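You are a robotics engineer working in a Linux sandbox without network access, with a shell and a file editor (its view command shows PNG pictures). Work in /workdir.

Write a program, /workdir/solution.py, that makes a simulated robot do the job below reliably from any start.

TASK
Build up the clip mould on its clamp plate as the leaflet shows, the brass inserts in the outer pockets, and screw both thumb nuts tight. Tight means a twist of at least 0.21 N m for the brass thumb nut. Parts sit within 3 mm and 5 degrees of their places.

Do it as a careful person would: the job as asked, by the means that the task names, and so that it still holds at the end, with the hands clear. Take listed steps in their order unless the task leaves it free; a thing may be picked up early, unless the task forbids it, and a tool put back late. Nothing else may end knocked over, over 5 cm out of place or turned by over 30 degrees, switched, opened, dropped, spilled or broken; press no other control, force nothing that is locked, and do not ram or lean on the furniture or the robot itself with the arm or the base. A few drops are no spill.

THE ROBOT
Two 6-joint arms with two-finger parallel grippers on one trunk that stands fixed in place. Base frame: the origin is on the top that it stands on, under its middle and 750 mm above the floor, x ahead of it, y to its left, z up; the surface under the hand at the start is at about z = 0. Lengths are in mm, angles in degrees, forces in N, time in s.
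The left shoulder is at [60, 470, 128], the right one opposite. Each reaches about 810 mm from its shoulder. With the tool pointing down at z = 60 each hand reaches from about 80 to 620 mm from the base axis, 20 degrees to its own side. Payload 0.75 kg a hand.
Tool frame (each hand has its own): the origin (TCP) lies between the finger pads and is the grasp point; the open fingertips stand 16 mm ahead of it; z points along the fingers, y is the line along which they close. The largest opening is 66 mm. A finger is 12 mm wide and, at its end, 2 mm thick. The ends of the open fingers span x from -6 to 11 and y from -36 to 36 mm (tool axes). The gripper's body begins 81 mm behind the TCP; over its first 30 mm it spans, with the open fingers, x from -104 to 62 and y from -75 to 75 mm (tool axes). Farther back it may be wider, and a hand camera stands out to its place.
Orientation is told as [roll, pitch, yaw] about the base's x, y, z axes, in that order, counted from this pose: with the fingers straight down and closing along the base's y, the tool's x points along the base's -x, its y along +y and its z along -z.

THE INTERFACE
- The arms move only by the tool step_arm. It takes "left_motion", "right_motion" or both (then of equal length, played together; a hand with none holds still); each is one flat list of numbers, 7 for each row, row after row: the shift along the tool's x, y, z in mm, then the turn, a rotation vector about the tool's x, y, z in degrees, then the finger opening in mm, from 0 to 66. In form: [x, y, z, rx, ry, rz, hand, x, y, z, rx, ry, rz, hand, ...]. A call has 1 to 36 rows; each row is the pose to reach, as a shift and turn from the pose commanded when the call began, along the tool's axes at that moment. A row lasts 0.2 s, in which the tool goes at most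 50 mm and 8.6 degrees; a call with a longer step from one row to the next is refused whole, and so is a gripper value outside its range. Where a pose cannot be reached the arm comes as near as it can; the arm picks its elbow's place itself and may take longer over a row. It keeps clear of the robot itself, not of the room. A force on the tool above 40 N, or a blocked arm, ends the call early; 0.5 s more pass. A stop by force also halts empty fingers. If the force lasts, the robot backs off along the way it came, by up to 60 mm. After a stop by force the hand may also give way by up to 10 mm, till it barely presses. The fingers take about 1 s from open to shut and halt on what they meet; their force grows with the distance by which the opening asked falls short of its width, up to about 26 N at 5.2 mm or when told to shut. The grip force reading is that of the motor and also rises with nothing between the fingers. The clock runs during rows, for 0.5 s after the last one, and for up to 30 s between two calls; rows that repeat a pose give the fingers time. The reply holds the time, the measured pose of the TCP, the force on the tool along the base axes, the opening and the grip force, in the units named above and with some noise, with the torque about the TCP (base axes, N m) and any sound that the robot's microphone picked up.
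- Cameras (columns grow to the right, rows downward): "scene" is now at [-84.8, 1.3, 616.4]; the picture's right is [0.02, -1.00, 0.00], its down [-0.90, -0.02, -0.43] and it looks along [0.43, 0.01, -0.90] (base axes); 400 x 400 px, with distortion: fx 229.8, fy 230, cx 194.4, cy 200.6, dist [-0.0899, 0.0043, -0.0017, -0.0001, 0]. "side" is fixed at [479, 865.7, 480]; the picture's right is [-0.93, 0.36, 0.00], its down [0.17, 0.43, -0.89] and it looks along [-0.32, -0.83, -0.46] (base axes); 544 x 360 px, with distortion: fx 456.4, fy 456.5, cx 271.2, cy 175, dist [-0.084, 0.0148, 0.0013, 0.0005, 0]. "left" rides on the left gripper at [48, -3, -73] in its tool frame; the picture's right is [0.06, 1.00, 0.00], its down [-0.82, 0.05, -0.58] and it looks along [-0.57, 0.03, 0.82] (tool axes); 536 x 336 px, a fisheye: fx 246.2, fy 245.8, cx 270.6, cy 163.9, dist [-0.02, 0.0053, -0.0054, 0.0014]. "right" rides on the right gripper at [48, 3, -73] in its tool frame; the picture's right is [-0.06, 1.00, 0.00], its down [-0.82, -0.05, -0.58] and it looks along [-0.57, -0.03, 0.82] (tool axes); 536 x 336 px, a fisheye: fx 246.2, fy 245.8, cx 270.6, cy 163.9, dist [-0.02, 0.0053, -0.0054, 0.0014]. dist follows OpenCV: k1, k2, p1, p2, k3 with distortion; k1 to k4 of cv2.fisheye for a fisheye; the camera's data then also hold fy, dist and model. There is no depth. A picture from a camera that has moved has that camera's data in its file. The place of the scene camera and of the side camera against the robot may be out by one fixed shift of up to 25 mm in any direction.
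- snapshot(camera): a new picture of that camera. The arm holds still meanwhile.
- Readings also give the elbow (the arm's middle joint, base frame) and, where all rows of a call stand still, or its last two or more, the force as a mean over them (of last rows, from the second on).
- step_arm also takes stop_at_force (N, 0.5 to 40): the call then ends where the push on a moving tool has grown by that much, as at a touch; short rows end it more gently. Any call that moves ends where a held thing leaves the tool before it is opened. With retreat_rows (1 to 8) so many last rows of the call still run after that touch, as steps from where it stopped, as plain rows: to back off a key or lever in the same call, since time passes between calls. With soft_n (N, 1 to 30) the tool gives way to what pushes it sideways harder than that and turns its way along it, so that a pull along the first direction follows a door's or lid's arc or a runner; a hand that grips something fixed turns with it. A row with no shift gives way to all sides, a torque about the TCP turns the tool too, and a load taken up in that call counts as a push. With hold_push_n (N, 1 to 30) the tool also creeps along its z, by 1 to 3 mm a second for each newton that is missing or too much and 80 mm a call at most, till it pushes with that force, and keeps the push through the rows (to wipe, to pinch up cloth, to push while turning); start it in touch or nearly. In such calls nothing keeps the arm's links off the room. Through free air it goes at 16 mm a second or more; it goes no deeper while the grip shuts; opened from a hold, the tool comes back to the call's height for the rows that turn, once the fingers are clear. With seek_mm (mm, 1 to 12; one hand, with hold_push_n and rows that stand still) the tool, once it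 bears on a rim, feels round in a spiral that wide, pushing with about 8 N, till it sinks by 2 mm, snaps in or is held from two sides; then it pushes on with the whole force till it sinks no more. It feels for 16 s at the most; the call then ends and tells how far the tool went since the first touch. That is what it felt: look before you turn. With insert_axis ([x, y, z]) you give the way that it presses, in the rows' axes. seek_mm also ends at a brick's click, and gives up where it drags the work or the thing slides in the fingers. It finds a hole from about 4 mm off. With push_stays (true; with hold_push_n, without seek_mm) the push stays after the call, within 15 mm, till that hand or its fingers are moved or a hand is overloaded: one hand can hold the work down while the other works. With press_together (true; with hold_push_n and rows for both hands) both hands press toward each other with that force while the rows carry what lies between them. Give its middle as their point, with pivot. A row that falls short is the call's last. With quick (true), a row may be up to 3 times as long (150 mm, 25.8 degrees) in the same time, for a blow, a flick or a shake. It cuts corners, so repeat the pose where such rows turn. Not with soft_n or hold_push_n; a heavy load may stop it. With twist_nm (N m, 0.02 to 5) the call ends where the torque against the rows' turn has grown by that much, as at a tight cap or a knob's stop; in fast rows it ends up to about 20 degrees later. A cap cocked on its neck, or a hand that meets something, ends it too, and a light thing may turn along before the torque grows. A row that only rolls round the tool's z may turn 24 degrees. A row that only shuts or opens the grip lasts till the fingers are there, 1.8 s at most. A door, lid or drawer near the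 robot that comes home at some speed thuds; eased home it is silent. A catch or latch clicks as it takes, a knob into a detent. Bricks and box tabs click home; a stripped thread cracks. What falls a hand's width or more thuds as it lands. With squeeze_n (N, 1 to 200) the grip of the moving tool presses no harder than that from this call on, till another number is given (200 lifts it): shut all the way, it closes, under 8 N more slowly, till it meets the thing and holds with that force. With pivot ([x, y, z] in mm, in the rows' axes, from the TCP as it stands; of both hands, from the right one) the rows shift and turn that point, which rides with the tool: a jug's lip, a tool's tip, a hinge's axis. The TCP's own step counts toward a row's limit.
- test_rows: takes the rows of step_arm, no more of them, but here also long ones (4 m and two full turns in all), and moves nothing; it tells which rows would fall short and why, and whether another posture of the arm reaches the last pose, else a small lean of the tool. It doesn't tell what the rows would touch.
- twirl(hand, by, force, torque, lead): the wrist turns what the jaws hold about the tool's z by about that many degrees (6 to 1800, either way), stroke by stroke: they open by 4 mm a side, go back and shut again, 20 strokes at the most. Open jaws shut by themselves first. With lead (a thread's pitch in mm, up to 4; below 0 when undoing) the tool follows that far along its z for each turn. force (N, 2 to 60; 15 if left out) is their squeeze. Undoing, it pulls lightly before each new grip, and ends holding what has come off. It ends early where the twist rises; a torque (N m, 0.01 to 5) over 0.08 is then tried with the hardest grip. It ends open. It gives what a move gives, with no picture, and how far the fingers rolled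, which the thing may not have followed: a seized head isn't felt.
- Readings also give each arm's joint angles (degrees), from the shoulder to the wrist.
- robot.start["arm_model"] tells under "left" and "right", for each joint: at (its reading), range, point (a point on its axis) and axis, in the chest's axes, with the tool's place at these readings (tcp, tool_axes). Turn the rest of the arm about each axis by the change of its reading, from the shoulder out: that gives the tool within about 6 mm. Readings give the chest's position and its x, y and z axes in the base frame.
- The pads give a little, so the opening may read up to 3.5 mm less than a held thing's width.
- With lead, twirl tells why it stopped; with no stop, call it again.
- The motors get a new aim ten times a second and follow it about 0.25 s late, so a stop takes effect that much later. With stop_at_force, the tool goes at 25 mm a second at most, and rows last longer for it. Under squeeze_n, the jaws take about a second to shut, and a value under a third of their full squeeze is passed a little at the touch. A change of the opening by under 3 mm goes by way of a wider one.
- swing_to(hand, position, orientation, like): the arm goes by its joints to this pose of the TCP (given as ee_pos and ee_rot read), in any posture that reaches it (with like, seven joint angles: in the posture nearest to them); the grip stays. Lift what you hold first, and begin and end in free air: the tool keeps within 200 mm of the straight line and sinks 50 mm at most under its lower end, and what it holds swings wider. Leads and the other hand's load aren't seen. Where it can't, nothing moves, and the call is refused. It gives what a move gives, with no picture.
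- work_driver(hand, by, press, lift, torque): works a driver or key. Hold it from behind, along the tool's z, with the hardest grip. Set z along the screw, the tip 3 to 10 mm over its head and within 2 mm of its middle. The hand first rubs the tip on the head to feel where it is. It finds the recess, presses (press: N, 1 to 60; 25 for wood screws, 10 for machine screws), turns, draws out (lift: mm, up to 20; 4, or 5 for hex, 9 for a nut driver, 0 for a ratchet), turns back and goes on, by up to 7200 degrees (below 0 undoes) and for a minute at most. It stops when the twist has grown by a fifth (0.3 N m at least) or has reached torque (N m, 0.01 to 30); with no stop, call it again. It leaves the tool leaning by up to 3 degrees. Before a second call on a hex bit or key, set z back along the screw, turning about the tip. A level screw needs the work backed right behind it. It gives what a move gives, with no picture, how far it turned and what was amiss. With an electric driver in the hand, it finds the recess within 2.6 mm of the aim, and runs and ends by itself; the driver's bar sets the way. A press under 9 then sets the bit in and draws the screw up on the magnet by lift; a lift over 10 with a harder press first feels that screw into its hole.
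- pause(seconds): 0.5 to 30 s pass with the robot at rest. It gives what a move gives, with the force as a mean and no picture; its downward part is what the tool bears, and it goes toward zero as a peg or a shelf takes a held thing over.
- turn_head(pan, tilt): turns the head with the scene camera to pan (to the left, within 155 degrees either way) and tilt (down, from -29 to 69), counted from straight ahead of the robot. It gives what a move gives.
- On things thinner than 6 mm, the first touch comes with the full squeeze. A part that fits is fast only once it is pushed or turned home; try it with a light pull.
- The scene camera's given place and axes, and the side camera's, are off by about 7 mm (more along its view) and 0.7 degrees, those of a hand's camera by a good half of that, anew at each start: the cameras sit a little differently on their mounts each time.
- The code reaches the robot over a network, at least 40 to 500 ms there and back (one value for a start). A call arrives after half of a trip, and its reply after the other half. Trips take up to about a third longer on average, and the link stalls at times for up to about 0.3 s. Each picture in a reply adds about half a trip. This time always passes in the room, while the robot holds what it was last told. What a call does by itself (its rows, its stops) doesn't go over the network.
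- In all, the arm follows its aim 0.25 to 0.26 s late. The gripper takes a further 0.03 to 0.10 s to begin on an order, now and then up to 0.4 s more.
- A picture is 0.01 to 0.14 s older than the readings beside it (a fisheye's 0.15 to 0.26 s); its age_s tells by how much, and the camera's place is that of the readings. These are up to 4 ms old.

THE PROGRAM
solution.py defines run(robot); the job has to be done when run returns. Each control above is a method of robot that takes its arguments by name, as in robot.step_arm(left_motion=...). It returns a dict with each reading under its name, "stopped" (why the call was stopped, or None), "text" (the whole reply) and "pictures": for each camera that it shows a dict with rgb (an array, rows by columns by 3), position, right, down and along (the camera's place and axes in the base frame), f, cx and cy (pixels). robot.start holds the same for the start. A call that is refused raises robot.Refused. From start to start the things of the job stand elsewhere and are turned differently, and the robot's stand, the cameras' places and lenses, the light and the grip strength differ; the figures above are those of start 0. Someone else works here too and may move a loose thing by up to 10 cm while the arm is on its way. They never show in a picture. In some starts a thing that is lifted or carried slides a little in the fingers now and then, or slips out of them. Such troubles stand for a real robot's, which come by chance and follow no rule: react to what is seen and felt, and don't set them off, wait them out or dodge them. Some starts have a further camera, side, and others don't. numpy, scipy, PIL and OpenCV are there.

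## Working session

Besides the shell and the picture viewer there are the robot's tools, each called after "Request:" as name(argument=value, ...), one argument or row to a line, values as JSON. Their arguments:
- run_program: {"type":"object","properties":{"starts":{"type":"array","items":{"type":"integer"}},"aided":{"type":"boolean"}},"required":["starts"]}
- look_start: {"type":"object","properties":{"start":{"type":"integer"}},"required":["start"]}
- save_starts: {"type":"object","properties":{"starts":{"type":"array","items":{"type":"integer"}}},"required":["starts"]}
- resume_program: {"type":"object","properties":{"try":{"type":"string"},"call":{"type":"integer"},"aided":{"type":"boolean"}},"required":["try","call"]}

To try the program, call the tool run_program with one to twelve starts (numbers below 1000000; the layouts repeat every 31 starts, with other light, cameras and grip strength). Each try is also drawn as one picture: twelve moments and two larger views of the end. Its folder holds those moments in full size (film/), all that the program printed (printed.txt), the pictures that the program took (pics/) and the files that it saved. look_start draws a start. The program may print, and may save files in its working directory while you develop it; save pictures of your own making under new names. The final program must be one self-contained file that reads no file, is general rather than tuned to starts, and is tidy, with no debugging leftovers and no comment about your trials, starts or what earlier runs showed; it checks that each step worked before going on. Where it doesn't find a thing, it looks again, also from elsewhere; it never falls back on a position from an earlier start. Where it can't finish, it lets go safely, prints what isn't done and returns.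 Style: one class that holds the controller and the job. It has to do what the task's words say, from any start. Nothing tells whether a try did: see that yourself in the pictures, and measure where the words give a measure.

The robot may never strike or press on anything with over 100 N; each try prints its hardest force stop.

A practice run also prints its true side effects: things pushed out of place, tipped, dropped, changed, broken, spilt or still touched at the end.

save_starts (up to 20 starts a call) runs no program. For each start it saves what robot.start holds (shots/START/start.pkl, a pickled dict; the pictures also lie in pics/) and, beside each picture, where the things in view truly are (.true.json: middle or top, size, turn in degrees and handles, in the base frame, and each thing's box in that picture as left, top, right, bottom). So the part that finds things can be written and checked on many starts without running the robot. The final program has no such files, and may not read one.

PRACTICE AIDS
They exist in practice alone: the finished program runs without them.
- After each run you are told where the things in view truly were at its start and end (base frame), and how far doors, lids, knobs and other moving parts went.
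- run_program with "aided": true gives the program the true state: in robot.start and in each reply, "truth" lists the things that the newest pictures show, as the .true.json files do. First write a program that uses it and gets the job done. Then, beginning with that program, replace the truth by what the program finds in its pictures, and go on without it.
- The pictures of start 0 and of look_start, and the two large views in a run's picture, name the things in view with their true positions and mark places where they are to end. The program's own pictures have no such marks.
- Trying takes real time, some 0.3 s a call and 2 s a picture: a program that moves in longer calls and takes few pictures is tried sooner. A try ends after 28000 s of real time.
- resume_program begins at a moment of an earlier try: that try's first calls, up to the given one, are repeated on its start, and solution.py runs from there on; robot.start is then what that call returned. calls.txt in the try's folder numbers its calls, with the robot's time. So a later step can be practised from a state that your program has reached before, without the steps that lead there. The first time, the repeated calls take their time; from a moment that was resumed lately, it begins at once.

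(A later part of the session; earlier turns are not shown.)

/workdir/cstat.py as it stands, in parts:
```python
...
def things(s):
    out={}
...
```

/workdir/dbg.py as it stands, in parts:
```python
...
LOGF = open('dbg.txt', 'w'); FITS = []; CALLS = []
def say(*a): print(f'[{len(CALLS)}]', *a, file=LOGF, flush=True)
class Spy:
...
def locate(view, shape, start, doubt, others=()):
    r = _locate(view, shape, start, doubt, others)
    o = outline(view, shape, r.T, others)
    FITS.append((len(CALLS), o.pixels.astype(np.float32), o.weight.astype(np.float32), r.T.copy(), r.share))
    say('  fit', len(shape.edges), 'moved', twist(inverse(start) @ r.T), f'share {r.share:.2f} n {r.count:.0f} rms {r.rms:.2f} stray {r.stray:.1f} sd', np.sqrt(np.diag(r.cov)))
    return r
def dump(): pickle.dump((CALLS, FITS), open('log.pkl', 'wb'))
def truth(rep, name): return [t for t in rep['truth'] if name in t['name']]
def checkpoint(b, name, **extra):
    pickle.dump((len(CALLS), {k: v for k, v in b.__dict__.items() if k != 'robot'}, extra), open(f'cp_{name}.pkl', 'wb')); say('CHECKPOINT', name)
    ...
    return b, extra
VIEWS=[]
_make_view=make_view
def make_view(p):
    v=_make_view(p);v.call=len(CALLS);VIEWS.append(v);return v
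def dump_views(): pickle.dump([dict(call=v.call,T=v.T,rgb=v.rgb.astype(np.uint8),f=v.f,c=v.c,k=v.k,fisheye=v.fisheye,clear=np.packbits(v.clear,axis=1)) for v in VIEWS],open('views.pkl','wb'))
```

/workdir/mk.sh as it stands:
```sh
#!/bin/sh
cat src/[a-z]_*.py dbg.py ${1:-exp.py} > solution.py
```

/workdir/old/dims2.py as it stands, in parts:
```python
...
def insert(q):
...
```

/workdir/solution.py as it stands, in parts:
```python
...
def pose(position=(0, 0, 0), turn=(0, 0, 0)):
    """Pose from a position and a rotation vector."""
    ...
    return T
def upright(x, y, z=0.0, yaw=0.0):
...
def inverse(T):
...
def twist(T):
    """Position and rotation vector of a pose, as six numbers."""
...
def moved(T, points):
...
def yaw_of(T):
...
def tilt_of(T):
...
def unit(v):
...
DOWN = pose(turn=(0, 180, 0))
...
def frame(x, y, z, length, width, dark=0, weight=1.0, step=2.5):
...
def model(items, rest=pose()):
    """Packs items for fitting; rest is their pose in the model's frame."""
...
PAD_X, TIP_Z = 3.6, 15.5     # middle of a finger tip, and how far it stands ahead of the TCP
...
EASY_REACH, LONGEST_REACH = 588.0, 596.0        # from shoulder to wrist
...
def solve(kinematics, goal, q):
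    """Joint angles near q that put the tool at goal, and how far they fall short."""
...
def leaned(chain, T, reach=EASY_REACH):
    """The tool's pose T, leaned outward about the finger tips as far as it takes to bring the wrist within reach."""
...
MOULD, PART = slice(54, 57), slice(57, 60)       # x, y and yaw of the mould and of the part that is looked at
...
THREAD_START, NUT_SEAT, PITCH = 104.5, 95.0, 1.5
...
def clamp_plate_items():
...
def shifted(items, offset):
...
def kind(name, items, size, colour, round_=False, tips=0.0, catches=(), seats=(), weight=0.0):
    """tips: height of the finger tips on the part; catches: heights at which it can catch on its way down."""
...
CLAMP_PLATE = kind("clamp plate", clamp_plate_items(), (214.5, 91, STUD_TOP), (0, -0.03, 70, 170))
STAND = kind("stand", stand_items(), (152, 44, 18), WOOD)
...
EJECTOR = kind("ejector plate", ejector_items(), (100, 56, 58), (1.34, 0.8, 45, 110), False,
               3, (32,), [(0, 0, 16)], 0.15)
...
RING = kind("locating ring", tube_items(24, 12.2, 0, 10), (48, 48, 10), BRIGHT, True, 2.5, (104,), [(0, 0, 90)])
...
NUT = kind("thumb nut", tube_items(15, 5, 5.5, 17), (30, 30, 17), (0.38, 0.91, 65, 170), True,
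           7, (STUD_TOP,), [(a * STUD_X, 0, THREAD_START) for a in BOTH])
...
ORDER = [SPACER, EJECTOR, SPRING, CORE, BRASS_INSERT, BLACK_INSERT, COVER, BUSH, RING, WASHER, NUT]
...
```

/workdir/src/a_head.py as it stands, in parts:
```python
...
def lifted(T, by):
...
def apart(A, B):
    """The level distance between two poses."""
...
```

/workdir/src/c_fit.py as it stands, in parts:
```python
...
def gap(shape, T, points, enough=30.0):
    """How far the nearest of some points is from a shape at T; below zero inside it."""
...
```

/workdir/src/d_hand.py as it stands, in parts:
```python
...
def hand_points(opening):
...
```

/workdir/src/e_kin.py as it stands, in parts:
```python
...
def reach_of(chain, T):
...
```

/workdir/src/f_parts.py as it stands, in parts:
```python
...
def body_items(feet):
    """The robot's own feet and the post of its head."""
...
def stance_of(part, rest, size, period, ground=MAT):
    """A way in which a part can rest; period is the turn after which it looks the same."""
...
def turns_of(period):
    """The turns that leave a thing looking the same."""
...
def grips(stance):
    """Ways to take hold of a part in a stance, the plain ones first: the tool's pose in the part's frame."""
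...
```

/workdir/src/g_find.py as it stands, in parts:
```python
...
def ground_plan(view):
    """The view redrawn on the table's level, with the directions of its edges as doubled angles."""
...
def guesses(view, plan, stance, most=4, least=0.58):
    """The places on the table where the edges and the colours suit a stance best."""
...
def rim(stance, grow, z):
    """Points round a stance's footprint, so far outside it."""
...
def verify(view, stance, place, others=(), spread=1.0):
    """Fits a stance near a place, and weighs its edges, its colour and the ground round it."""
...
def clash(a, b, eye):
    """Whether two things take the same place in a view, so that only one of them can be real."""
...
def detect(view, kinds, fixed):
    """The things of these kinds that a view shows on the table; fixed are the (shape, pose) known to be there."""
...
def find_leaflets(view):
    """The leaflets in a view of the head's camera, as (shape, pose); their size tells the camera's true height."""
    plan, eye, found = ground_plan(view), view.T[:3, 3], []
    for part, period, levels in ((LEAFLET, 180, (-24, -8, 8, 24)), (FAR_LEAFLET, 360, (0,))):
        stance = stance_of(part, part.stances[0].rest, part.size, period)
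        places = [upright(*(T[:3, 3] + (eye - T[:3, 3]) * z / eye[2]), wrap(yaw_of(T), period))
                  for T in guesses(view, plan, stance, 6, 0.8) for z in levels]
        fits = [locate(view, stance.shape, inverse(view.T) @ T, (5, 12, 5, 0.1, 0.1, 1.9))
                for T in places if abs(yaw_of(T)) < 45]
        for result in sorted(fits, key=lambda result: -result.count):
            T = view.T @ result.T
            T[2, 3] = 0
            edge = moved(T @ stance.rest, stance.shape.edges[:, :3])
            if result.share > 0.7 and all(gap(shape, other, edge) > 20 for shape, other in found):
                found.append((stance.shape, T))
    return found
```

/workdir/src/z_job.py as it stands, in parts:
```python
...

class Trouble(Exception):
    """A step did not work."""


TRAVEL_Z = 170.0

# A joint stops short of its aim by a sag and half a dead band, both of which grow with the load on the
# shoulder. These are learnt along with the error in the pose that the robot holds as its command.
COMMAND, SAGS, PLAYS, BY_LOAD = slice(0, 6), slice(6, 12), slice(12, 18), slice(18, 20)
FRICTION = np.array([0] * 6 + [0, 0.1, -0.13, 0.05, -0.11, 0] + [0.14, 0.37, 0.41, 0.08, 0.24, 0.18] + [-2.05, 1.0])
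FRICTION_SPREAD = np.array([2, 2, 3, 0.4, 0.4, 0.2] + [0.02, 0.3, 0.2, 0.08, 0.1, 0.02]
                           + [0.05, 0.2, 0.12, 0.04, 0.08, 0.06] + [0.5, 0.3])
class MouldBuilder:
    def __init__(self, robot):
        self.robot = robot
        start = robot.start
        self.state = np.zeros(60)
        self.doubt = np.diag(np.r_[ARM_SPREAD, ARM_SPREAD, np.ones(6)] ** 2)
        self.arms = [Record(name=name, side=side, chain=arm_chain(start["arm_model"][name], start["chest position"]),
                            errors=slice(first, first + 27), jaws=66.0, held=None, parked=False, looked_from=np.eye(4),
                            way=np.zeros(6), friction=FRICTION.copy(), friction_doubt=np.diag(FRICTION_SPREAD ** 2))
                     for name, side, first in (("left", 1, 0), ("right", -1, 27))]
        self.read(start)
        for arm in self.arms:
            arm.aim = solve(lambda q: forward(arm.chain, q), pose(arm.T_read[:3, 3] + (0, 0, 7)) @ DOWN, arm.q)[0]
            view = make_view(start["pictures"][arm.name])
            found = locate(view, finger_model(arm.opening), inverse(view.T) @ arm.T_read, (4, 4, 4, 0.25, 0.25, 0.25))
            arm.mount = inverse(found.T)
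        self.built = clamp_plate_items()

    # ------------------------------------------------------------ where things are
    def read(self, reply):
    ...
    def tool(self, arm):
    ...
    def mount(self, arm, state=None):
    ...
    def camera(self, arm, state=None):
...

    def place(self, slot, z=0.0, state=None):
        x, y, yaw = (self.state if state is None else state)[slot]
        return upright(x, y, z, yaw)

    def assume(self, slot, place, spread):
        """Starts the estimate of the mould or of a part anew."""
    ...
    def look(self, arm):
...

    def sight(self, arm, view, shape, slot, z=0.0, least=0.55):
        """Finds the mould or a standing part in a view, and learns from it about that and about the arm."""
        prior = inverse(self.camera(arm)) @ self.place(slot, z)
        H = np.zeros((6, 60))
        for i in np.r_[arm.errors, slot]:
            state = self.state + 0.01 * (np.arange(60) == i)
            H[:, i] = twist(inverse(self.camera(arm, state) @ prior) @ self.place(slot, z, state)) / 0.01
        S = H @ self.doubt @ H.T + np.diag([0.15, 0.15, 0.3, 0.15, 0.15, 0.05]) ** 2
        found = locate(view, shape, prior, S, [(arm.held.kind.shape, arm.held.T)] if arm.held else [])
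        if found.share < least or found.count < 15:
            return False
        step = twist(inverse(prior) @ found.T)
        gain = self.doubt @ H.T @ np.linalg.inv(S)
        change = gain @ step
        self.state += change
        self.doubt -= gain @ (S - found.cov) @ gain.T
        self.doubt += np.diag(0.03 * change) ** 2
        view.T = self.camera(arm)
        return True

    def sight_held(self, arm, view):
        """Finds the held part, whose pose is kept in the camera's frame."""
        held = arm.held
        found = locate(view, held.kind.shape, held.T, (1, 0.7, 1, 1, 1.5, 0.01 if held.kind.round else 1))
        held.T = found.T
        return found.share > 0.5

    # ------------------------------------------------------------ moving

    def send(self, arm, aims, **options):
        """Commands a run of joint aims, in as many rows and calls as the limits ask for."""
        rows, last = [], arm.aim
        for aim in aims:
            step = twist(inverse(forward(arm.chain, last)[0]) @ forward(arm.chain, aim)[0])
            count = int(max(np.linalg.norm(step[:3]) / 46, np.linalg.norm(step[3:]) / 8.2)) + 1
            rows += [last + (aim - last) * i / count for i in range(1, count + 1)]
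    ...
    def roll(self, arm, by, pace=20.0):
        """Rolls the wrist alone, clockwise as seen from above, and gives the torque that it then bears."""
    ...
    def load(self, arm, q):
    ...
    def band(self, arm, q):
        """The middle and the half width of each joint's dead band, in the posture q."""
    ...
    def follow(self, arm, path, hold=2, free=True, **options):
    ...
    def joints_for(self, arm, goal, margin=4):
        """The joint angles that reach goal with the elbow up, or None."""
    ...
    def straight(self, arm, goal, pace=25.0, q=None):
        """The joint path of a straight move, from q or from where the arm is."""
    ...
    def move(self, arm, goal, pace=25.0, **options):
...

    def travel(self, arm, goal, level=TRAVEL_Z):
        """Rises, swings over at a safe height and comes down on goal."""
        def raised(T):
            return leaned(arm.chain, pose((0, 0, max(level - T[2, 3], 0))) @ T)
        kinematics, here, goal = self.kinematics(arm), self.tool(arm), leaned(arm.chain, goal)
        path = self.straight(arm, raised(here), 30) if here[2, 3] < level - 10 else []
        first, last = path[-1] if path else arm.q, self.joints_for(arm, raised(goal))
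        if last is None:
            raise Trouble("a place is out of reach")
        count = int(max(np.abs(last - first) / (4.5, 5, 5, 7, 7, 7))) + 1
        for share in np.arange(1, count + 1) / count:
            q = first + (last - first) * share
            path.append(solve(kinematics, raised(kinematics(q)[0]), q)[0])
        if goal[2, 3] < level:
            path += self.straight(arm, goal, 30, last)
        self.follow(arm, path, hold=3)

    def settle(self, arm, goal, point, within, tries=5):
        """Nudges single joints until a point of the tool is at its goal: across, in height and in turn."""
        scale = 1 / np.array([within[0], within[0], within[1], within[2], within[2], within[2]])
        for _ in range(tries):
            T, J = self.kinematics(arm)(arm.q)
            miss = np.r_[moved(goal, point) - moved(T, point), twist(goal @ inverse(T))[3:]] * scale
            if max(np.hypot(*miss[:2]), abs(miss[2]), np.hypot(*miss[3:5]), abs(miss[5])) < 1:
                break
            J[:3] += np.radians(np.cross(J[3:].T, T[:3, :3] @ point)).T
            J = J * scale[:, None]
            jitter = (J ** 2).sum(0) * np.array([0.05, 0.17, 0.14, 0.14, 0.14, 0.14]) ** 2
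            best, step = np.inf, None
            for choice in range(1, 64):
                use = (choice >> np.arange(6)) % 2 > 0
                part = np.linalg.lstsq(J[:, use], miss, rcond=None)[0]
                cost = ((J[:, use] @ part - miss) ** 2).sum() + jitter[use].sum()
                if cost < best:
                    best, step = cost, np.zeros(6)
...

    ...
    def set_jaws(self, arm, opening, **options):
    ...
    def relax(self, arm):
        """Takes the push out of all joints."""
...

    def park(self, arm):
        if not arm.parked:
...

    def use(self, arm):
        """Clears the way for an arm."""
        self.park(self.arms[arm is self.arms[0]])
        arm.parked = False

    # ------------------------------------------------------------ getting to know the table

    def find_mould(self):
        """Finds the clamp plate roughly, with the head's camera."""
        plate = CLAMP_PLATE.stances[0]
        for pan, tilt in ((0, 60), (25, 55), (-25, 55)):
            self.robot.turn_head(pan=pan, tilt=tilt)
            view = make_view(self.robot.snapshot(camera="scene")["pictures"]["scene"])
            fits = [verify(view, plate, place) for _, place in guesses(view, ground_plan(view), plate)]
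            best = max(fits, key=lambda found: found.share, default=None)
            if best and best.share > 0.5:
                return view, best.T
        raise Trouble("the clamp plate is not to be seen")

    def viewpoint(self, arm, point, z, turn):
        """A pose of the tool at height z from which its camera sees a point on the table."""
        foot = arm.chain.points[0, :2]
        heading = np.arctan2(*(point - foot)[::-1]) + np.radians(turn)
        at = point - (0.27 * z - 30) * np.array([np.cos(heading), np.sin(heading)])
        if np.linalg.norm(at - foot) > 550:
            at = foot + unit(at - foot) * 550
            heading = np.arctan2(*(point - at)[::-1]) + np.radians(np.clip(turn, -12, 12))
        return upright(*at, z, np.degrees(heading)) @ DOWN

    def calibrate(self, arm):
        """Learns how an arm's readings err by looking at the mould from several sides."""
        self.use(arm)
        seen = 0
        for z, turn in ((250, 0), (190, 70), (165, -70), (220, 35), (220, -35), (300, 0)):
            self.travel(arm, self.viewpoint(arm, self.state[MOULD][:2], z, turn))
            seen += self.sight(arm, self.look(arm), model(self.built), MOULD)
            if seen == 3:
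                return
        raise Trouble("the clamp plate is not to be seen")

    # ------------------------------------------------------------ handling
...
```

```bash
cd /workdir && sed -i 's/(-24, -8, 8, 24)/(-28, -9, 9, 28)/' src/g_find.py && python - <<'E'
s=open('src/z_job.py').read()
def sub(a,b):
    global s
    assert s.count(a)==1,(a,s.count(a)); s=s.replace(a,b)
sub('''class Trouble(Exception):
    """A step did not work."""


TRAVEL_Z = 170.0
''','''TRAVEL_Z = 170.0
RELAY = 5.0          # the cost of setting a part down on the way, in the measure of MouldBuilder.effort
TIGHT = 0.37         # N m as read at the wrist, of which some 0.05 are the wrist's own friction
SURVEY = ((300, 170, 90), (300, 460, 90), (130, 220, 0), (400, 300, 0), (300, 20, 90), (300, 320, 90), (270, 220, 0))
SECOND_SURVEY = ((200, 60, 0), (380, 60, 0), (380, 200, 0), (400, 360, 0), (340, 540, 0), (240, 580, 90),
                 (240, 300, 0), (60, 260, -90), (100, 120, 0))
''')
s=s.replace("Trouble(","RuntimeError(")
sub('''        self.built = clamp_plate_items()
''','''        self.body = model(body_items([arm.chain.points[0, :2] for arm in self.arms]))
        self.built = clamp_plate_items()
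        self.mould = model(self.built)
        self.open_seats = {part.name: list(part.seats) for part in ORDER}
        self.leaflets, self.things, self.last_seen = [], [], {}
        self.arm = self.arms[0]
''')
a=s.index("    def sight(self");b=s.index("    # ------------------------------------------------------------ moving")
s=s[:a]+'''    def sight(self, arm, view, shape, slot, others=()):
        """Finds the mould or a resting part in a view, and learns from it about that and about the arm."""
        prior = inverse(self.camera(arm)) @ self.place(slot)
        H = np.zeros((6, 60))
        for i in np.r_[arm.errors, slot]:
            state = self.state + 0.01 * (np.arange(60) == i)
            H[:, i] = twist(inverse(self.camera(arm, state) @ prior) @ self.place(slot, state)) / 0.01
        S = H @ self.doubt @ H.T + np.diag([0.15, 0.15, 0.3, 0.15, 0.15, 0.05]) ** 2
        others = [(other, inverse(view.T) @ T) for other, T in others]
        found = locate(view, shape, prior, S, others + ([(arm.held.kind.shape, arm.held.T)] if arm.held else []))
        if found.share < 0.55 or found.count < 15:
            return False
        gain = self.doubt @ H.T @ np.linalg.inv(S)
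        change = gain @ twist(inverse(prior) @ found.T)
        self.state += change
        self.doubt -= gain @ (S - found.cov) @ gain.T
        self.doubt += np.diag(0.03 * change) ** 2
        view.T = self.camera(arm)
        return True

    def sight_mould(self, arm, view, others=()):
        """Looks for the mould where it was, and then farther off in case it has been pushed."""
        doubt = self.doubt.copy()
        for spread in (0.1, 4):
            self.doubt[MOULD, MOULD] += np.diag([spread, spread, 0.4 * spread]) ** 2
            if self.sight(arm, view, self.mould, MOULD, others):
                return True
        self.doubt = doubt
        return False

    def sight_held(self, arm, view):
        """Finds the held part, which may have slid between the pads; its pose is kept in the camera's frame."""
        held = arm.held
        pads = inverse(held.T) @ inverse(arm.mount) @ pose((PAD_X, 0, TIP_Z - 4))
        J = np.array([twist(pads @ pose(step[:3], step[3:]) @ inverse(pads)) for step in np.eye(6) * 0.01]).T / 0.01
        near, far = (locate(view, held.kind.shape, held.T, J @ np.diag(np.square(spread)) @ J.T)
                     for spread in ((1, 0.7, 1, 1, 1.5, 1), (3.5, 0.8, 3.5, 1.2, 6, 1.2)))
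        found = far if far.share > near.share + 0.06 else near
        if found.share > 0.5:
            held.T = found.T
        return found.share > 0.5

    def take_in(self, view, known=None):
        """Enters what a view shows in the map of the table; known is a thing that has just been placed better."""
        for i, (shape, T) in enumerate(self.leaflets):
            found = locate(view, shape, inverse(view.T) @ T, (14, 14, 2, 0.5, 0.5, 1.5))
            if found.share > 0.88 and found.count > 50:
                T = view.T @ found.T
                self.leaflets[i] = shape, upright(*T[:2, 3], 0, yaw_of(T))
        kinds = [STAND] + [part for part in ORDER if self.open_seats[part.name]]
        fixed = self.leaflets + [(self.mould, self.place(MOULD)), (self.body, pose())]
        for new in detect(view, kinds, fixed):
            rivals = [old for old in self.things
                      if clash(new, old, view.T[:3, 3]) or old.kind is new.kind and apart(old.T, new.T) < 26]
            if all(old is not known and new.distance < max(old.distance + 30, 300) for old in rivals):
                self.things = [old for old in self.things if not any(old is rival for rival in rivals)] + [new]

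    def loose(self, part):
        return [thing for thing in self.things if thing.kind is part]

    def forget(self, thing):
        self.things = [other for other in self.things if other is not thing]
        self.last_seen[thing.kind.name] = thing.T[:2, 3]

    def room(self, points, skip=None):
        """The gap between some points and all that stands on the table."""
        solids = [(thing.stance.shape, thing.T) for thing in self.things
                  if thing is not skip and np.linalg.norm(thing.T[:2, 3] - points[0, :2]) < 260]
        return min(self.room_aloft(points), *(gap(*s, points) for s in solids + [(self.mould, self.place(MOULD))]))

    def room_aloft(self, points):
        return min([gap(self.body, pose(), points)] + [gap(*leaflet, points) - 4 for leaflet in self.leaflets])

'''+s[b:]
sub('''    def place(self, slot, z=0.0, state=None):
        x, y, yaw = (self.state if state is None else state)[slot]
        return upright(x, y, z, yaw)
''','''    def place(self, slot, state=None):
        x, y, yaw = (self.state if state is None else state)[slot]
        return upright(x, y, 0, yaw)
''')
a=s.index("    def travel(self");b=s.index("    def settle(self")
s=s[:a]+'''    def swing(self, arm, first, last, radius):
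        """The joint path between two raised postures, drawn in to a radius about the arm's foot."""
        kinematics, foot, stations = self.kinematics(arm), arm.chain.points[0, :2], [first, last]
        for i, q in enumerate((first, last)):
            T = kinematics(q)[0]
            out = T[:2, 3] - foot
            if np.linalg.norm(out) > radius:
                stations.insert(i - 1 if i else 1, -1) if False else None
        return stations

'''+s[b:]
a=s.index("    def swing(self");b=s.index("    def settle(self")
s=s[:a]+'''    def raised(self, arm, T):
        return leaned(arm.chain, lifted(T, max(TRAVEL_Z - T[2, 3], 0)))

    def swing(self, arm, first, last, radius):
        """The joint path from one raised posture to another, drawn in on the way to a radius about the arm's foot."""
        kinematics, foot, path = self.kinematics(arm), arm.chain.points[0, :2], []

        def drawn_in(q):
            T = kinematics(q)[0]
            out = T[:2, 3] - foot
            return solve(kinematics, pose((*(unit(out) * min(radius - np.linalg.norm(out), 0)), 0)) @ T, q)[0]

        stations = first, drawn_in(first), drawn_in(last), last
        for a, b in zip(stations, stations[1:]):
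            count = int(np.ceil(max(np.abs(b - a) / (4.5, 5, 5, 7, 7, 7)) - 0.01))
            for i in range(1, count + 1):
                q = a + (b - a) * i / count
                path.append(solve(kinematics, self.raised(arm, kinematics(q)[0]), q)[0])
        return path or [last]

    def travel(self, arm, goal):
        """Rises, swings over at a safe height and clear of the leaflets, and comes down on goal."""
        here, goal = self.tool(arm), leaned(arm.chain, goal)
        path = self.straight(arm, self.raised(arm, here), 30) if here[2, 3] < TRAVEL_Z - 10 else []
        first, last = path[-1] if path else arm.q, self.joints_for(arm, self.raised(arm, goal))
        if last is None:
            raise RuntimeError("a place is out of reach")
        points, ways = hand_points(66), []
        if arm.held:
            points = np.vstack([points, moved(self.mount(arm) @ arm.held.T, arm.held.kind.shape.edges[:, :3])])
        for radius in (700, 400, 300):
            way = self.swing(arm, first, last, radius)
            ways.append((min(self.room_aloft(moved(self.kinematics(arm)(q)[0], points)) for q in way), way))
            if ways[-1][0] > 20:
                break
        room, way = max(ways, key=lambda item: item[0])
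        say('travel', arm.name, goal[:3, 3].round(), 'room', [round(r) for r, _ in ways]) if room < 20 or len(ways) > 1 else 0
        if room < -8:
            raise RuntimeError("the way is blocked")
        self.follow(arm, path + way + (self.straight(arm, goal, 30, last) if goal[2, 3] < TRAVEL_Z else []), hold=3)

'''+s[b:]
a=s.index("    def park(self")
s=s[:a]+'''    def use(self, arm):
        """Turns to an arm, and puts the other one out of its way."""
        if arm is not self.arm:
            self.park(self.arm)
            self.arm = arm

    def park(self, arm):
        self.travel(arm, upright(230, arm.side * 450, 280) @ DOWN)

    def rise(self, arm):
        here = self.tool(arm)
        self.move(arm, lifted(here, np.clip(150 - here[2, 3], 5 if here[2, 3] > 170 else 40, None)), 15, hold=3)

    # ------------------------------------------------------------ getting to know the table

    def find_mould(self):
        """Finds the mould and the leaflets roughly, with the head's camera."""
        for arm in self.arms:
            self.park(arm)
        plate = Record(**{**vars(CLAMP_PLATE.stances[0]), "shape": self.mould})
        for pan, tilt in ((0, 60), (25, 55), (-25, 55)):
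            self.robot.turn_head(pan=pan, tilt=tilt)
            view = make_view(self.robot.snapshot(camera="scene")["pictures"]["scene"])
            fits = [verify(view, plate, place) for place in guesses(view, ground_plan(view), plate, least=0.45)]
            best = max(fits, key=lambda found: found.share, default=None)
            if best and best.share > 0.5:
                self.leaflets = self.leaflets or find_leaflets(view)
                self.assume(MOULD, best.T, (12, 12, 1.5))
                return
        raise RuntimeError("the clamp plate is not to be seen")

    def viewpoint(self, arm, point, z, turn):
        """A pose of the tool at height z from which its camera sees a point on the table."""
        foot = arm.chain.points[0, :2]
        heading = np.arctan2(*(point - foot)[::-1]) + np.radians(turn)
        at = point - (0.27 * z - 30) * np.array([np.cos(heading), np.sin(heading)])
        radius = np.linalg.norm(at - foot)
        at = foot + unit(at - foot) * np.clip(radius, 190, 550)
        if radius > 550:
            heading = np.arctan2(*(point - at)[::-1]) + np.radians(np.clip(turn, -12, 12))
        return upright(*at, z, np.degrees(heading)) @ DOWN

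    def nearest_arm(self, point):
        return min(self.arms, key=lambda arm: np.linalg.norm(point - arm.chain.points[0, :2]))

    def calibrate(self, arm):
        """Learns how an arm's readings err by looking at the mould from several sides."""
        self.use(arm)
        seen = 0
        for z, turn in ((250, 0), (190, 70), (165, -70), (220, 35), (220, -35), (300, 0)):
            self.travel(arm, self.viewpoint(arm, self.state[MOULD][:2], z, turn))
            seen += self.sight(arm, self.look(arm), self.mould, MOULD)
            if seen == 3:
                return
        raise RuntimeError("the clamp plate is not to be seen")

    def survey(self, enough, places, z):
        """Looks over the table with both hands until enough has been found."""
        for arm in sorted(self.arms, key=lambda arm: arm is not self.arm):
            for x, y, yaw in places:
                if not enough():
                    self.look_from(arm, upright(x, y * arm.side, z, yaw * arm.side) @ DOWN)

    def look_from(self, arm, T):
        if self.joints_for(arm, leaned(arm.chain, T)) is not None and self.room(moved(T, hand_points(66))) > 10:
            self.use(arm)
            arm.jaws = 66.0
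            self.travel(arm, T)
            self.take_in(self.look(arm))

    def all_found(self):
        return self.loose(STAND) and all(len(self.loose(part)) >= len(part.seats) for part in ORDER)

    def seek(self, part):
        """Looks for a part that is not on the map: where it was last, and then all over the table."""
        point = self.last_seen.get(part.name)
        for z, turn in ((200, 0), (260, 60), (260, -60)) if point is not None else ():
            if not self.loose(part):
                arm = self.nearest_arm(point)
                self.look_from(arm, self.viewpoint(arm, point, z, turn))
        for places, z in ((SECOND_SURVEY, 210), (SURVEY, 270)):
            self.survey(lambda: self.loose(part), places, z)

    # ------------------------------------------------------------ choosing how to handle a part

    def effort(self, arm, T, opening, skip=None, rise=0.0):
        """How ill a pose of the tool suits an arm, by its reach, its lean and its want of room."""
        reach = reach_of(arm.chain, lifted(T, rise))
        if reach > LONGEST_REACH - 3 or T[2, 2] > -0.6:
            return np.inf
        hand = hand_points(round(opening))
        points = moved(T, hand)
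        room = min(self.room(points, skip), points[hand[:, 2] < -60, 2].min() - 3)
        q = self.joints_for(arm, T, 10) if room > -3 else None
        if q is None:
            return np.inf
        return max(reach - 555, 0) / 8 + tilt_of(T) / 4 + abs(q[5]) / 300 + max(10 - room, 0) ** 2 / 12

    def seating(self, arm, part, grip, seat, skip=None):
        """The least effort with which an arm seats a part in a grip, and the part's turn for it."""
        return min((self.effort(arm, self.place(MOULD) @ upright(*seat, turn) @ grip.T, grip.width + 10, skip,
                                part.catches[0] + 6 - seat[2]), turn) for turn in turns_of(part.stances[0].period))

    def best_seating(self, part, seat, skip=None):
        """The arm and the grip that would suit a seat best."""
        return min((Record(cost=self.seating(arm, part, grip, seat, skip)[0], arm=arm, grip=grip)
                    for arm in self.arms for grip in grips(part.stances[0]) if grip.lean < 20),
                   key=lambda choice: choice.cost)

    def picking(self, arm, thing, grip):
        """The least effort with which an arm takes a thing in a grip, and the thing's turn for it."""
        options = []
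        for turn in turns_of(thing.stance.period):
            T = leaned(arm.chain, thing.T @ upright(0, 0, 0, turn) @ thing.stance.rest @ grip.T)
            missed = sum(arm.name == name and np.linalg.norm(twist(inverse(tried) @ T)[3:]) < 40
                         for name, tried in thing.misses)
            options.append((self.effort(arm, T, grip.opening, thing) + 25 * abs(T[2, 1]) + 4 * missed, turn))
        return min(options)

    def plan(self, part, things):
        """The easiest way to bring one of these things to one of the open seats."""
        best = Record(cost=np.inf)
        for seat in self.open_seats[part.name]:
            least = self.best_seating(part, seat, things[0]).cost
            for thing in things:
                for arm in self.arms:
                    for grip in grips(thing.stance) if apart(thing.T, pose(arm.chain.points[0])) < 720 else ():
                        if grip.lean / 4 < best.cost:
                            cost, turn = self.picking(arm, thing, grip)
                            if cost < best.cost:
                                cost += min(self.seating(arm, part, grip, seat, thing)[0] - least, RELAY)
                            if cost < best.cost:
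                                best = Record(cost=cost, arm=arm, thing=thing, grip=grip, turn=turn, seat=seat)
        if best.cost == np.inf:
            raise RuntimeError("no hand can get at it")
        say('plan', part.name, best.arm.name, best.thing.T[:2, 3].round(), f'cost {best.cost:.1f} w {best.grip.width} lean {best.grip.lean} turn {best.turn}', best.seat, 'up', best.thing.stance.upright)
        return best

    def relay_place(self, arm, grip, taker):
        """A free place where an arm can stand its part up, for the hand and the grip that suit the seat."""
        part, spots, options = arm.held.kind, [], []
        stance = part.stances[0]
        for x in range(80, 460, 20):
            for y in range(-320, 380, 20):
                far = max(np.linalg.norm((x, y) - a.chain.points[0, :2]) for a in (arm, taker.arm))
                if far < 620:
                    room = self.room(np.array([(x, y, 8.0)]) + rim(RING.stances[0], 0, 0))
                    spots.append((max(far - 520, 0) / 10 + (30 - room) / 3 + apart(pose((x, y, 0)), self.tool(arm)) / 500, x, y))
        for cost, x, y in sorted(spots)[:16]:
            for yaw in range(0, 360, 30):
                place = upright(x, y, 0, yaw)
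                room = self.room(moved(place, np.vstack([rim(stance, grow, 8) for grow in (0, -0.3 * part.size[1])])))
                if room > 10:
                    total = (30 - room) / 5 + self.effort(arm, place @ grip.T, grip.width + 10, rise=20)
                    total += min(self.effort(taker.arm, upright(x, y, 0, yaw + turn) @ taker.grip.T, taker.grip.opening)
                                 for turn in (0, 180)) if total < np.inf else 0
                    options.append((total, x, y, yaw))
        if not options or min(options)[0] == np.inf:
            raise RuntimeError("there is no room to set it down")
        say('relay', min(options))
        return upright(*min(options)[1:3], 0, min(options)[3])

    # ------------------------------------------------------------ taking a part

    def sight_thing(self, arm, thing, spread=None):
        """Looks at a thing from close by; where it is no longer there, looks what there is instead."""
        view = self.look(arm)
        if spread:
            self.assume(PART, thing.T, (spread, spread, 3 if thing.stance.period else 0.01))
        others = [(self.mould, self.place(MOULD))] if thing.stance.rest[2, 3] < 16 else []
        there = self.sight(arm, view, thing.stance.shape, PART, others)
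        if there:
            check = verify(view, thing.stance, self.place(PART))
            there = check.face > 0.2 or check.shown < 0.3
        if not there:
            self.forget(thing)
            self.take_in(view)
            raise RuntimeError("it is not where it was")
        thing.T, thing.distance = self.place(PART), 200
        return view

    def fetch(self, part):
        """Takes a loose part of a kind, and gives the seat that it is meant for."""
        if not self.loose(part):
            self.seek(part)
        if not self.loose(part):
            raise LookupError("it is nowhere to be seen")
        plan = self.plan(part, self.loose(part))
        arm, thing, looked_with = plan.arm, plan.thing, None

        def grasp():
            return thing.T @ upright(0, 0, 0, plan.turn) @ thing.stance.rest @ plan.grip.T

        for _ in range(3):
            if looked_with is not None and plan.arm is arm and np.allclose(looked_with, grasp()[:3, :3], atol=0.3):
                break
            arm, looked_with = plan.arm, grasp()[:3, :3]
            self.use(arm)
            arm.jaws = plan.grip.opening
            self.travel(arm, lifted(grasp(), max(135 - grasp()[2, 3], 60)))
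            self.take_in(self.sight_thing(arm, thing, 9), thing)
            plan = self.plan(part, [thing])
        arm, arm.jaws = plan.arm, plan.grip.opening
        thing.misses.append((arm.name, grasp()))
        top = thing.stance.size[2] if part is not EJECTOR else 30
        clear = top + 8 - moved(grasp(), (0, 0, TIP_Z))[2]
        self.move(arm, lifted(grasp(), clear), hold=3)
        self.sight_thing(arm, thing)
        self.settle(arm, leaned(arm.chain, lifted(grasp(), clear), LONGEST_REACH), (0, 0, TIP_Z), (2, 5, 1.5))
        self.move(arm, lifted(grasp(), 0.5), 10)
        self.settle(arm, leaned(arm.chain, grasp(), LONGEST_REACH), (0, 0, TIP_Z), (1.3, 1.2, 1.2))
        say('gripping at', twist(inverse(grasp()) @ self.tool(arm)))
        off = twist(inverse(self.tool(arm)) @ grasp()) * (1, 0, 1, 0, 1, 0)
        self.forget(thing)
        self.set_jaws(arm, 0, squeeze_n=200)
        say('opening', arm.opening, plan.grip.width)
        arm.held = Record(kind=part, width=plan.grip.width,
                          T=inverse(arm.mount) @ pose(off[:3], off[3:]) @ inverse(plan.grip.T))
        if not self.holds(arm):
            raise RuntimeError("the grip is empty")
        self.move(arm, lifted(grasp(), 25), 10, hold=3)
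        self.check_held(arm, self.look(arm))
        return plan.seat

    def holds(self, arm):
        return bool(arm.held) and abs(arm.opening + 1.5 - arm.held.width) < 4

    def check_held(self, arm, view):
        if not (self.holds(arm) and self.sight_held(arm, view)):
            raise RuntimeError("it is not between the fingers as it should be")

    # ------------------------------------------------------------ putting a part in

    def carrying(self, arm, place):
        """The tool's pose that puts the held part at place."""
        return place @ inverse(self.mount(arm) @ arm.held.T)

    def offset(self, arm, seat):
        """Where the held part is, as seen from its seat."""
        return twist(inverse(seat) @ self.camera(arm) @ arm.held.T)

    def deliver(self, arm, seat):
        """Seats the held part, or sets it down for a hand or a grip that suits the seat better."""
        part = arm.held.kind
        grip = Record(T=self.carrying(arm, pose()), width=arm.held.width)
        (cost, turn), taker = self.seating(arm, part, grip, seat), self.best_seating(part, seat)
        say('held', twist(grip.T @ inverse(DOWN)), f'seating {cost:.1f} turn {turn} best {taker.cost:.1f}', taker.arm.name)
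        if cost > taker.cost + RELAY + 2:
            self.set_down(arm, self.relay_place(arm, grip, taker))
            return
        for _ in range(3):
            if self.fit_part(arm, seat, turn):
                self.release(arm)
                self.inspect(arm, part, seat, felt_in=True)
                return
        raise RuntimeError("it does not go in")

    def set_down(self, arm, place):
        part = arm.held.kind
        self.travel(arm, self.carrying(arm, lifted(place, 70)))
        self.check_held(arm, self.look(arm))
        self.move(arm, self.carrying(arm, lifted(place, 6)), 12)
        self.settle(arm, leaned(arm.chain, self.carrying(arm, lifted(place, 6)), LONGEST_REACH), (0, 0, TIP_Z), (3, 3, 1))
        self.move(arm, self.carrying(arm, lifted(place, -3)), 3, free=False)
        say('set down', self.offset(arm, place))
        place = self.camera(arm) @ arm.held.T
        self.release(arm)
        self.things.append(Record(kind=part, stance=part.stances[0], T=upright(*place[:2, 3], 0, yaw_of(place)),
                                  distance=250, misses=[]))

    def bearing_down(self, arm, depth):
        """The aim that has the shoulder press the tool down, and leaves the other joints at ease."""
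        (sag, play), J = self.band(arm, arm.q), self.kinematics(arm)(arm.q)[1]
        arm.way = np.array([0, 1, 0, 0, 0, 0.0])
        return arm.q + sag + arm.way * (play + depth / abs(J[2, 1]))

    def stir(self, arm, size, turn):
        """Bears down, and rubs the held part about by the waist and the wrist."""
        across, play = np.linalg.norm(self.kinematics(arm)(arm.q)[1][:2], axis=0), self.band(arm, arm.q)[1]
        share = np.arange(1, 29) / 28
        swell = np.minimum(0.35 + share, 1)
        angle = 2 * np.pi * 4 * share
        aims = np.tile(self.bearing_down(arm, 2.5 + size), (30, 1))
        aims[:28, 0] += np.sin(angle) * (play[0] + swell * 2 * size / across[0])
        aims[:28, 4] += np.cos(angle * 1.25) * (play[4] + swell * size / across[4])
        aims[:28, 5] += np.sin(angle * 0.75) * (play[5] + swell * turn)
        self.send(arm, aims)

    def lower(self, arm, seat):
        """Lowers the held part on to its seat, and feels it in wherever it catches."""
        part = arm.held.kind
        for z in [catch - seat[2, 3] for catch in part.catches]:
            if self.offset(arm, seat)[2] > z + 8:
                self.move(arm, self.carrying(arm, lifted(seat, z + 2)), 8)
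            self.move(arm, self.carrying(arm, lifted(seat, z - 4)), 3, free=False)
            say('at', z, self.offset(arm, seat))
            for size in (1.5, 2.5, 3.5):
                if self.offset(arm, seat)[2] > z - 2:
                    self.stir(arm, size, 0 if part.round else 0.4 * size)
                    say('  stirred', size, self.offset(arm, seat))
            if self.offset(arm, seat)[2] > z - 2:
                return False
        self.move(arm, self.carrying(arm, lifted(seat, -4)), 6, free=False)
        say('down', self.offset(arm, seat))
        return True

    def fit_part(self, arm, seat_at, turn):
        """Lines the held part up over its seat and lowers it; lifts it again if it does not get there."""
        part = arm.held.kind

        def seat(z=0.0):
            return lifted(self.place(MOULD) @ upright(*seat_at, turn), z)

        def observe():
            view = self.look(arm)
            self.check_held(arm, view)
            seen = self.sight_mould(arm, view)
            say('seen', seen, self.offset(arm, seat()))
            return seen

        top, long = part.catches[0] - seat_at[2], part.size[0] > 120
        hover = pose((-100, 0, 0)) @ seat(top + 15) if long else seat(max(top + 15, 70 - seat_at[2]))
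        self.travel(arm, self.carrying(arm, hover))
        if not observe():
            self.find_mould()
            return False
        if long:
            self.move(arm, self.carrying(arm, seat(top + 12)))
        self.move(arm, self.carrying(arm, seat(top + 6)), 8, hold=3)
        observe()
        self.settle(arm, self.carrying(arm, seat(top + 6)), (self.mount(arm) @ arm.held.T)[:3, 3], (0.8, 4, 0.7), 3)
        say('settled', self.offset(arm, seat()))
        if self.lower(arm, seat()):
            observe()
            if self.offset(arm, seat())[2] < min(max(part.catches[-1] - seat_at[2] - 2, 2), 5):
                return True
        self.relax(arm)
        self.move(arm, lifted(self.tool(arm), top + 12 - self.offset(arm, seat())[2]), 8)
        return False

    def release(self, arm):
        self.relax(arm)
        self.set_jaws(arm, arm.opening + 11)
        arm.held = None
        self.rise(arm)

    def inspect(self, arm, part, seat, felt_in=False):
        """Looks whether a part sits in a seat, and ticks that off; a part that hangs above it goes back on the map."""
        for z, turn in ((None, 0), (180, 40), (180, -40)):
            if z:
                self.travel(arm, self.viewpoint(arm, moved(self.place(MOULD), seat)[:2], z, turn))
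            view = self.look(arm)
            self.sight_mould(arm, view, [(part.shape, self.place(MOULD) @ pose(seat))])
            mould = inverse(view.T) @ self.place(MOULD)
            fits = [locate(view, part.shape, mould @ pose((*seat[:2], level)), (1, 1, 1.5, 1.5, 1.5, 0.01 if part.round else 2),
                           [(self.mould, mould)]) for level in (seat[2], *part.catches)]
            found = max(fits, key=lambda result: result.share - 0.3 * result.rms)
            off = twist(inverse(mould @ pose(seat)) @ found.T)
            say('inspect', part.name, f'{found.share:.2f} {found.count:.0f}', off)
            sure = found.share > 0.6 and found.count > 20
            seated = np.linalg.norm(off[:3]) < 3 and np.linalg.norm(off[3:]) < 4.5
            if sure and seated:
                break
        if sure and not seated:
            stance = stance_of(part, pose((0, 0, seat[2] + off[2]), (*off[3:5], 0)), part.size + (0, 0, seat[2] + off[2]), 360)
            T = self.place(MOULD) @ upright(*(off[:2] + seat[:2]), 0, off[5])
            self.things.append(Record(kind=part, stance=stance, T=T, distance=0, misses=[]))
        elif sure or felt_in:
            self.open_seats[part.name].remove(seat)
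            if part is not NUT:
                self.built = self.built + shifted(part.items, seat)
                self.mould = model(self.built)

    def recover(self, arm, part):
        """Gets the hand up and clear after a mishap, and looks whether a part that it lost fell into its seat."""
        if arm.held:
            self.set_jaws(arm, 0)
        lost = arm.held and not self.holds(arm)
        if lost:
            self.last_seen[part.name] = self.tool(arm)[:2, 3]
            arm.held = None
            self.set_jaws(arm, min(part.size[1] + 10, 66))
        here = self.tool(arm)
        self.rise(arm)
        for seat in list(self.open_seats[part.name]) if lost else ():
            if apart(here, self.place(MOULD) @ pose(seat)) < 30:
                self.inspect(arm, part, seat)

    def add(self, part):
        """Puts one more part of a kind into the mould."""
        wanted, seat, mishap = len(self.open_seats[part.name]), None, None
        for _ in range(10):
            try:
                if mishap:
                    mishap = None
                    self.recover(self.arm, part)
                if len(self.open_seats[part.name]) == wanted:
                    if not self.arm.held:
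                        seat = self.fetch(part)
                    self.deliver(self.arm, seat or self.open_seats[part.name][0])
                if len(self.open_seats[part.name]) < wanted:
                    return
            except (RuntimeError, self.robot.Refused) as error:
                mishap = error
                say('MISHAP', repr(error))
        raise RuntimeError(mishap or "it would not go in")

    # ------------------------------------------------------------ the nuts

    def over_nut(self, arm, x, z):
        """Rolls the open hand back over a nut and centres it; gives the nut's height, which was about z."""
        self.roll(arm, -160 + arm.side * arm.q[5])
        view = self.look(arm)
        self.sight_mould(arm, view, [(NUT.shape, self.place(MOULD) @ pose((x, 0, z)))])
        mould = inverse(view.T) @ self.place(MOULD)
        found = locate(view, NUT.shape, mould @ pose((x, 0, z)), (0.5, 0.5, 3, 1, 1, 0.01))
        if found.share > 0.5:
            z = (inverse(mould) @ found.T)[2, 3]
        say('nut', twist(inverse(mould) @ found.T), f'{found.share:.2f}')
        self.settle(arm, self.nut_grip(arm, x, z), (0, 0, 10), (1, 1.5, 1), 4)
        return z

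    def nut_grip(self, arm, x, z):
        return upright(*moved(self.place(MOULD), (x, 0, z + NUT.tips + TIP_Z)), yaw_of(self.tool(arm)) + 180) @ DOWN

    def tighten(self, arm):
        """Turns a nut that is almost down in small steps; tells whether it has become tight."""
        twists = [0.0, 0.0]
        while -arm.side * arm.q[5] < 155 and np.mean(twists[-2:]) < TIGHT and sum(t > 0.15 for t in twists) < 24:
            twists.append(self.roll(arm, 15 if max(twists[-2:]) < 0.12 else 3))
        say('twists', np.array(twists[2:]))
        self.roll(arm, arm.side * (arm.aim[5] - arm.q[5]))
        return np.sort(twists)[-2] > 0.31

    def screw_down(self, x):
        """Runs the nut down the stud at x stroke by stroke, and tightens it."""
        arm, z = self.nearest_arm(moved(self.place(MOULD), (x, 0, 0))[:2]), THREAD_START
        self.use(arm)
        arm.jaws = 40.0
        above = self.viewpoint(arm, moved(self.place(MOULD), (x, 0, 0))[:2], TRAVEL_Z, 0)
        above[:2, 3] = moved(self.place(MOULD), (x, 0, 0))[:2]
        self.travel(arm, above)
        self.sight_mould(arm, self.look(arm), [(NUT.shape, self.place(MOULD) @ pose((x, 0, z)))])
        self.move(arm, self.nut_grip(arm, x, z + 2), 10)
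        for _ in range(18):
            z = self.over_nut(arm, x, z)
            near = z < NUT_SEAT + 2
            self.set_jaws(arm, 0, squeeze_n=200 if near else 10)
            if near:
                tight = self.tighten(arm)
            else:
                if z > THREAD_START - 2:
                    self.send(arm, [self.bearing_down(arm, 2.0)] * 2)
                torque, tight = self.roll(arm, 315), False
                say('stroke', torque, arm.opening)
            self.relax(arm)
            self.set_jaws(arm, 40)
            z = max(z - 1.3, NUT_SEAT)
            if tight:
                self.rise(arm)
                return
        raise RuntimeError("it does not get tight")

    # ------------------------------------------------------------ the job

    def build(self):
        self.find_mould()
        for arm in sorted(self.arms, key=lambda arm: arm is not self.nearest_arm(self.state[MOULD][:2])):
            self.calibrate(arm)
        self.survey(self.all_found, SURVEY, 290)
        say('things', [(t.kind.name, *t.T[:2, 3].round().tolist()) for t in self.things])
        checkpoint(self, 'map')
        self.assemble()

    def assemble(self):
        for part in ORDER:
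            while self.open_seats[part.name]:
                say('=====', part.name)
                self.add(part)
                checkpoint(self, f'{part.name.split()[0]}{len(self.open_seats[part.name])}')
        for seat in NUT.seats:
            say('===== screw', seat)
            self.screw_down(seat[0])
        for arm in self.arms:
            self.park(arm)
'''
open('src/z_job.py','w').write(s)
E
cat > exp.py <<'E'
def run(robot):
    b=MouldBuilder(Spy(robot))
    try: b.build(); print('done')
    except (RuntimeError,LookupError) as t: print('trouble',t,{k:len(v) for k,v in b.open_seats.items() if v}); say('END',repr(t))
    finally: dump()
E
python - <<'E'
s=open('/workdir/dbg.py').read()
a=s.index("def checkpoint");b=s.index("VIEWS=[]")
s=s[:a]+'''class _P(pickle.Pickler):
    def persistent_id(s, o):
        for i, k in enumerate(ORDER + [STAND]):
            if o is k: return (i, -1)
            for j, t in enumerate(k.stances):
                if o is t: return (i, j)
class _U(pickle.Unpickler):
    def persistent_load(s, p):
        k = (ORDER + [STAND])[p[0]]
        return k if p[1] < 0 else k.stances[p[1]]
def checkpoint(b, name, **extra):
    _P(open(f'cp_{name}.pkl', 'wb')).dump((len(CALLS), {k: v for k, v in b.__dict__.items() if k not in ('robot', 'reply')}, extra)); say('CHECKPOINT', name)
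def restore(robot, path):
    n, d, extra = _U(open(path, 'rb')).load(); b = MouldBuilder.__new__(MouldBuilder); b.__dict__.update(d); b.robot = Spy(robot)
    return b, extra
'''+s[b:]
s=s.replace("""    say('  fit', len(shape.edges), 'moved', twist(inverse(start) @ r.T), f'share {r.share:.2f} n {r.count:.0f} rms {r.rms:.2f} stray {r.stray:.1f} sd', np.sqrt(np.diag(r.cov)))""","""    say('  fit', len(shape.edges), 'moved', twist(inverse(start) @ r.T).round(1), f'share {r.share:.2f} n {r.count:.0f} rms {r.rms:.2f} stray {r.stray:.1f}')""")
s=s.replace("def say(*a): print(f'[{len(CALLS)}]', *a, file=LOGF, flush=True)","T0 = time.time()\ndef say(*a): print(f'[{len(CALLS)} {time.time()-T0:.0f}s]', *a, file=LOGF, flush=True)")
s=s.replace("v=_make_view(p);v.call=len(CALLS);VIEWS.append(v);return v","v=_make_view(p);v.call=len(CALLS);VIEWS.append(Record(call=v.call,v=v));return v").replace("def dump(): pickle.dump((CALLS, FITS), open('log.pkl', 'wb'))","def dump(): pickle.dump((CALLS, FITS), open('log.pkl', 'wb')); dump_views()")
s=s[:s.index("def dump_views")]+"def dump_views(): pickle.dump([dict(call=v.call,T=v.T,f=v.f,c=v.c,k=v.k,fisheye=v.fisheye,clear=np.packbits(v.clear,axis=1)) for v in [x.v for x in VIEWS]],open('views.pkl','wb'))\n"
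open('/workdir/dbg.py','w').write(s)
E
./mk.sh && python -c "import ast;ast.parse(open('solution.py').read())" && pip list 2>/dev/null | grep -i -E "flake|lint|ruff"; cd /tmp && python -c "
import sys;sys.path.insert(0,'/workdir')
exec(open('/workdir/solution.py').read())
print([(k.name,len(list(grips(s)))) for k in ORDER for s in k.stances], hand_points(40).shape)"
```

```text
[('spacer', 14), ('ejector plate', 14), ('spring', 7), ('spring', 1), ('core plate', 7), ('brass insert', 14), ('black insert', 14), ('cover plate', 7), ('sprue bush', 7), ('sprue bush', 2), ('locating ring', 7), ('washer', 7), ('washer', 7), ('thumb nut', 7)] (1742, 3)
```

```bash
cd /workdir && python - <<'E'
s=open('src/z_job.py').read()
def sub(a,b):
    global s
    assert s.count(a)==1,(a,s.count(a)); s=s.replace(a,b)
sub('''        arm, thing, looked_with = plan.arm, plan.thing, None
''','''        thing = plan.thing
''')
sub('''        for _ in range(3):
            if looked_with is not None and plan.arm is arm and np.allclose(looked_with, grasp()[:3, :3], atol=0.3):
                break
            arm, looked_with = plan.arm, grasp()[:3, :3]
            self.use(arm)
            arm.jaws = plan.grip.opening
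            self.travel(arm, lifted(grasp(), max(135 - grasp()[2, 3], 60)))
            self.take_in(self.sight_thing(arm, thing, 9), thing)
            plan = self.plan(part, [thing])
        arm, arm.jaws = plan.arm, plan.grip.opening
''','''        for first_look in (True, False):
            arm, turned = plan.arm, grasp()[:3, :3]
            self.use(arm)
            arm.jaws = plan.grip.opening
            self.travel(arm, lifted(grasp(), max(135 - grasp()[2, 3], 60)))
            view = self.sight_thing(arm, thing, 9)
            if first_look:
                self.take_in(view, thing)
                plan = self.plan(part, [thing])
            if plan.arm is arm and np.allclose(turned, grasp()[:3, :3], atol=0.3):
                break
        arm.jaws = plan.grip.opening
''')
open('src/z_job.py','w').write(s)
E
./mk.sh
```

```text
(no output)
```

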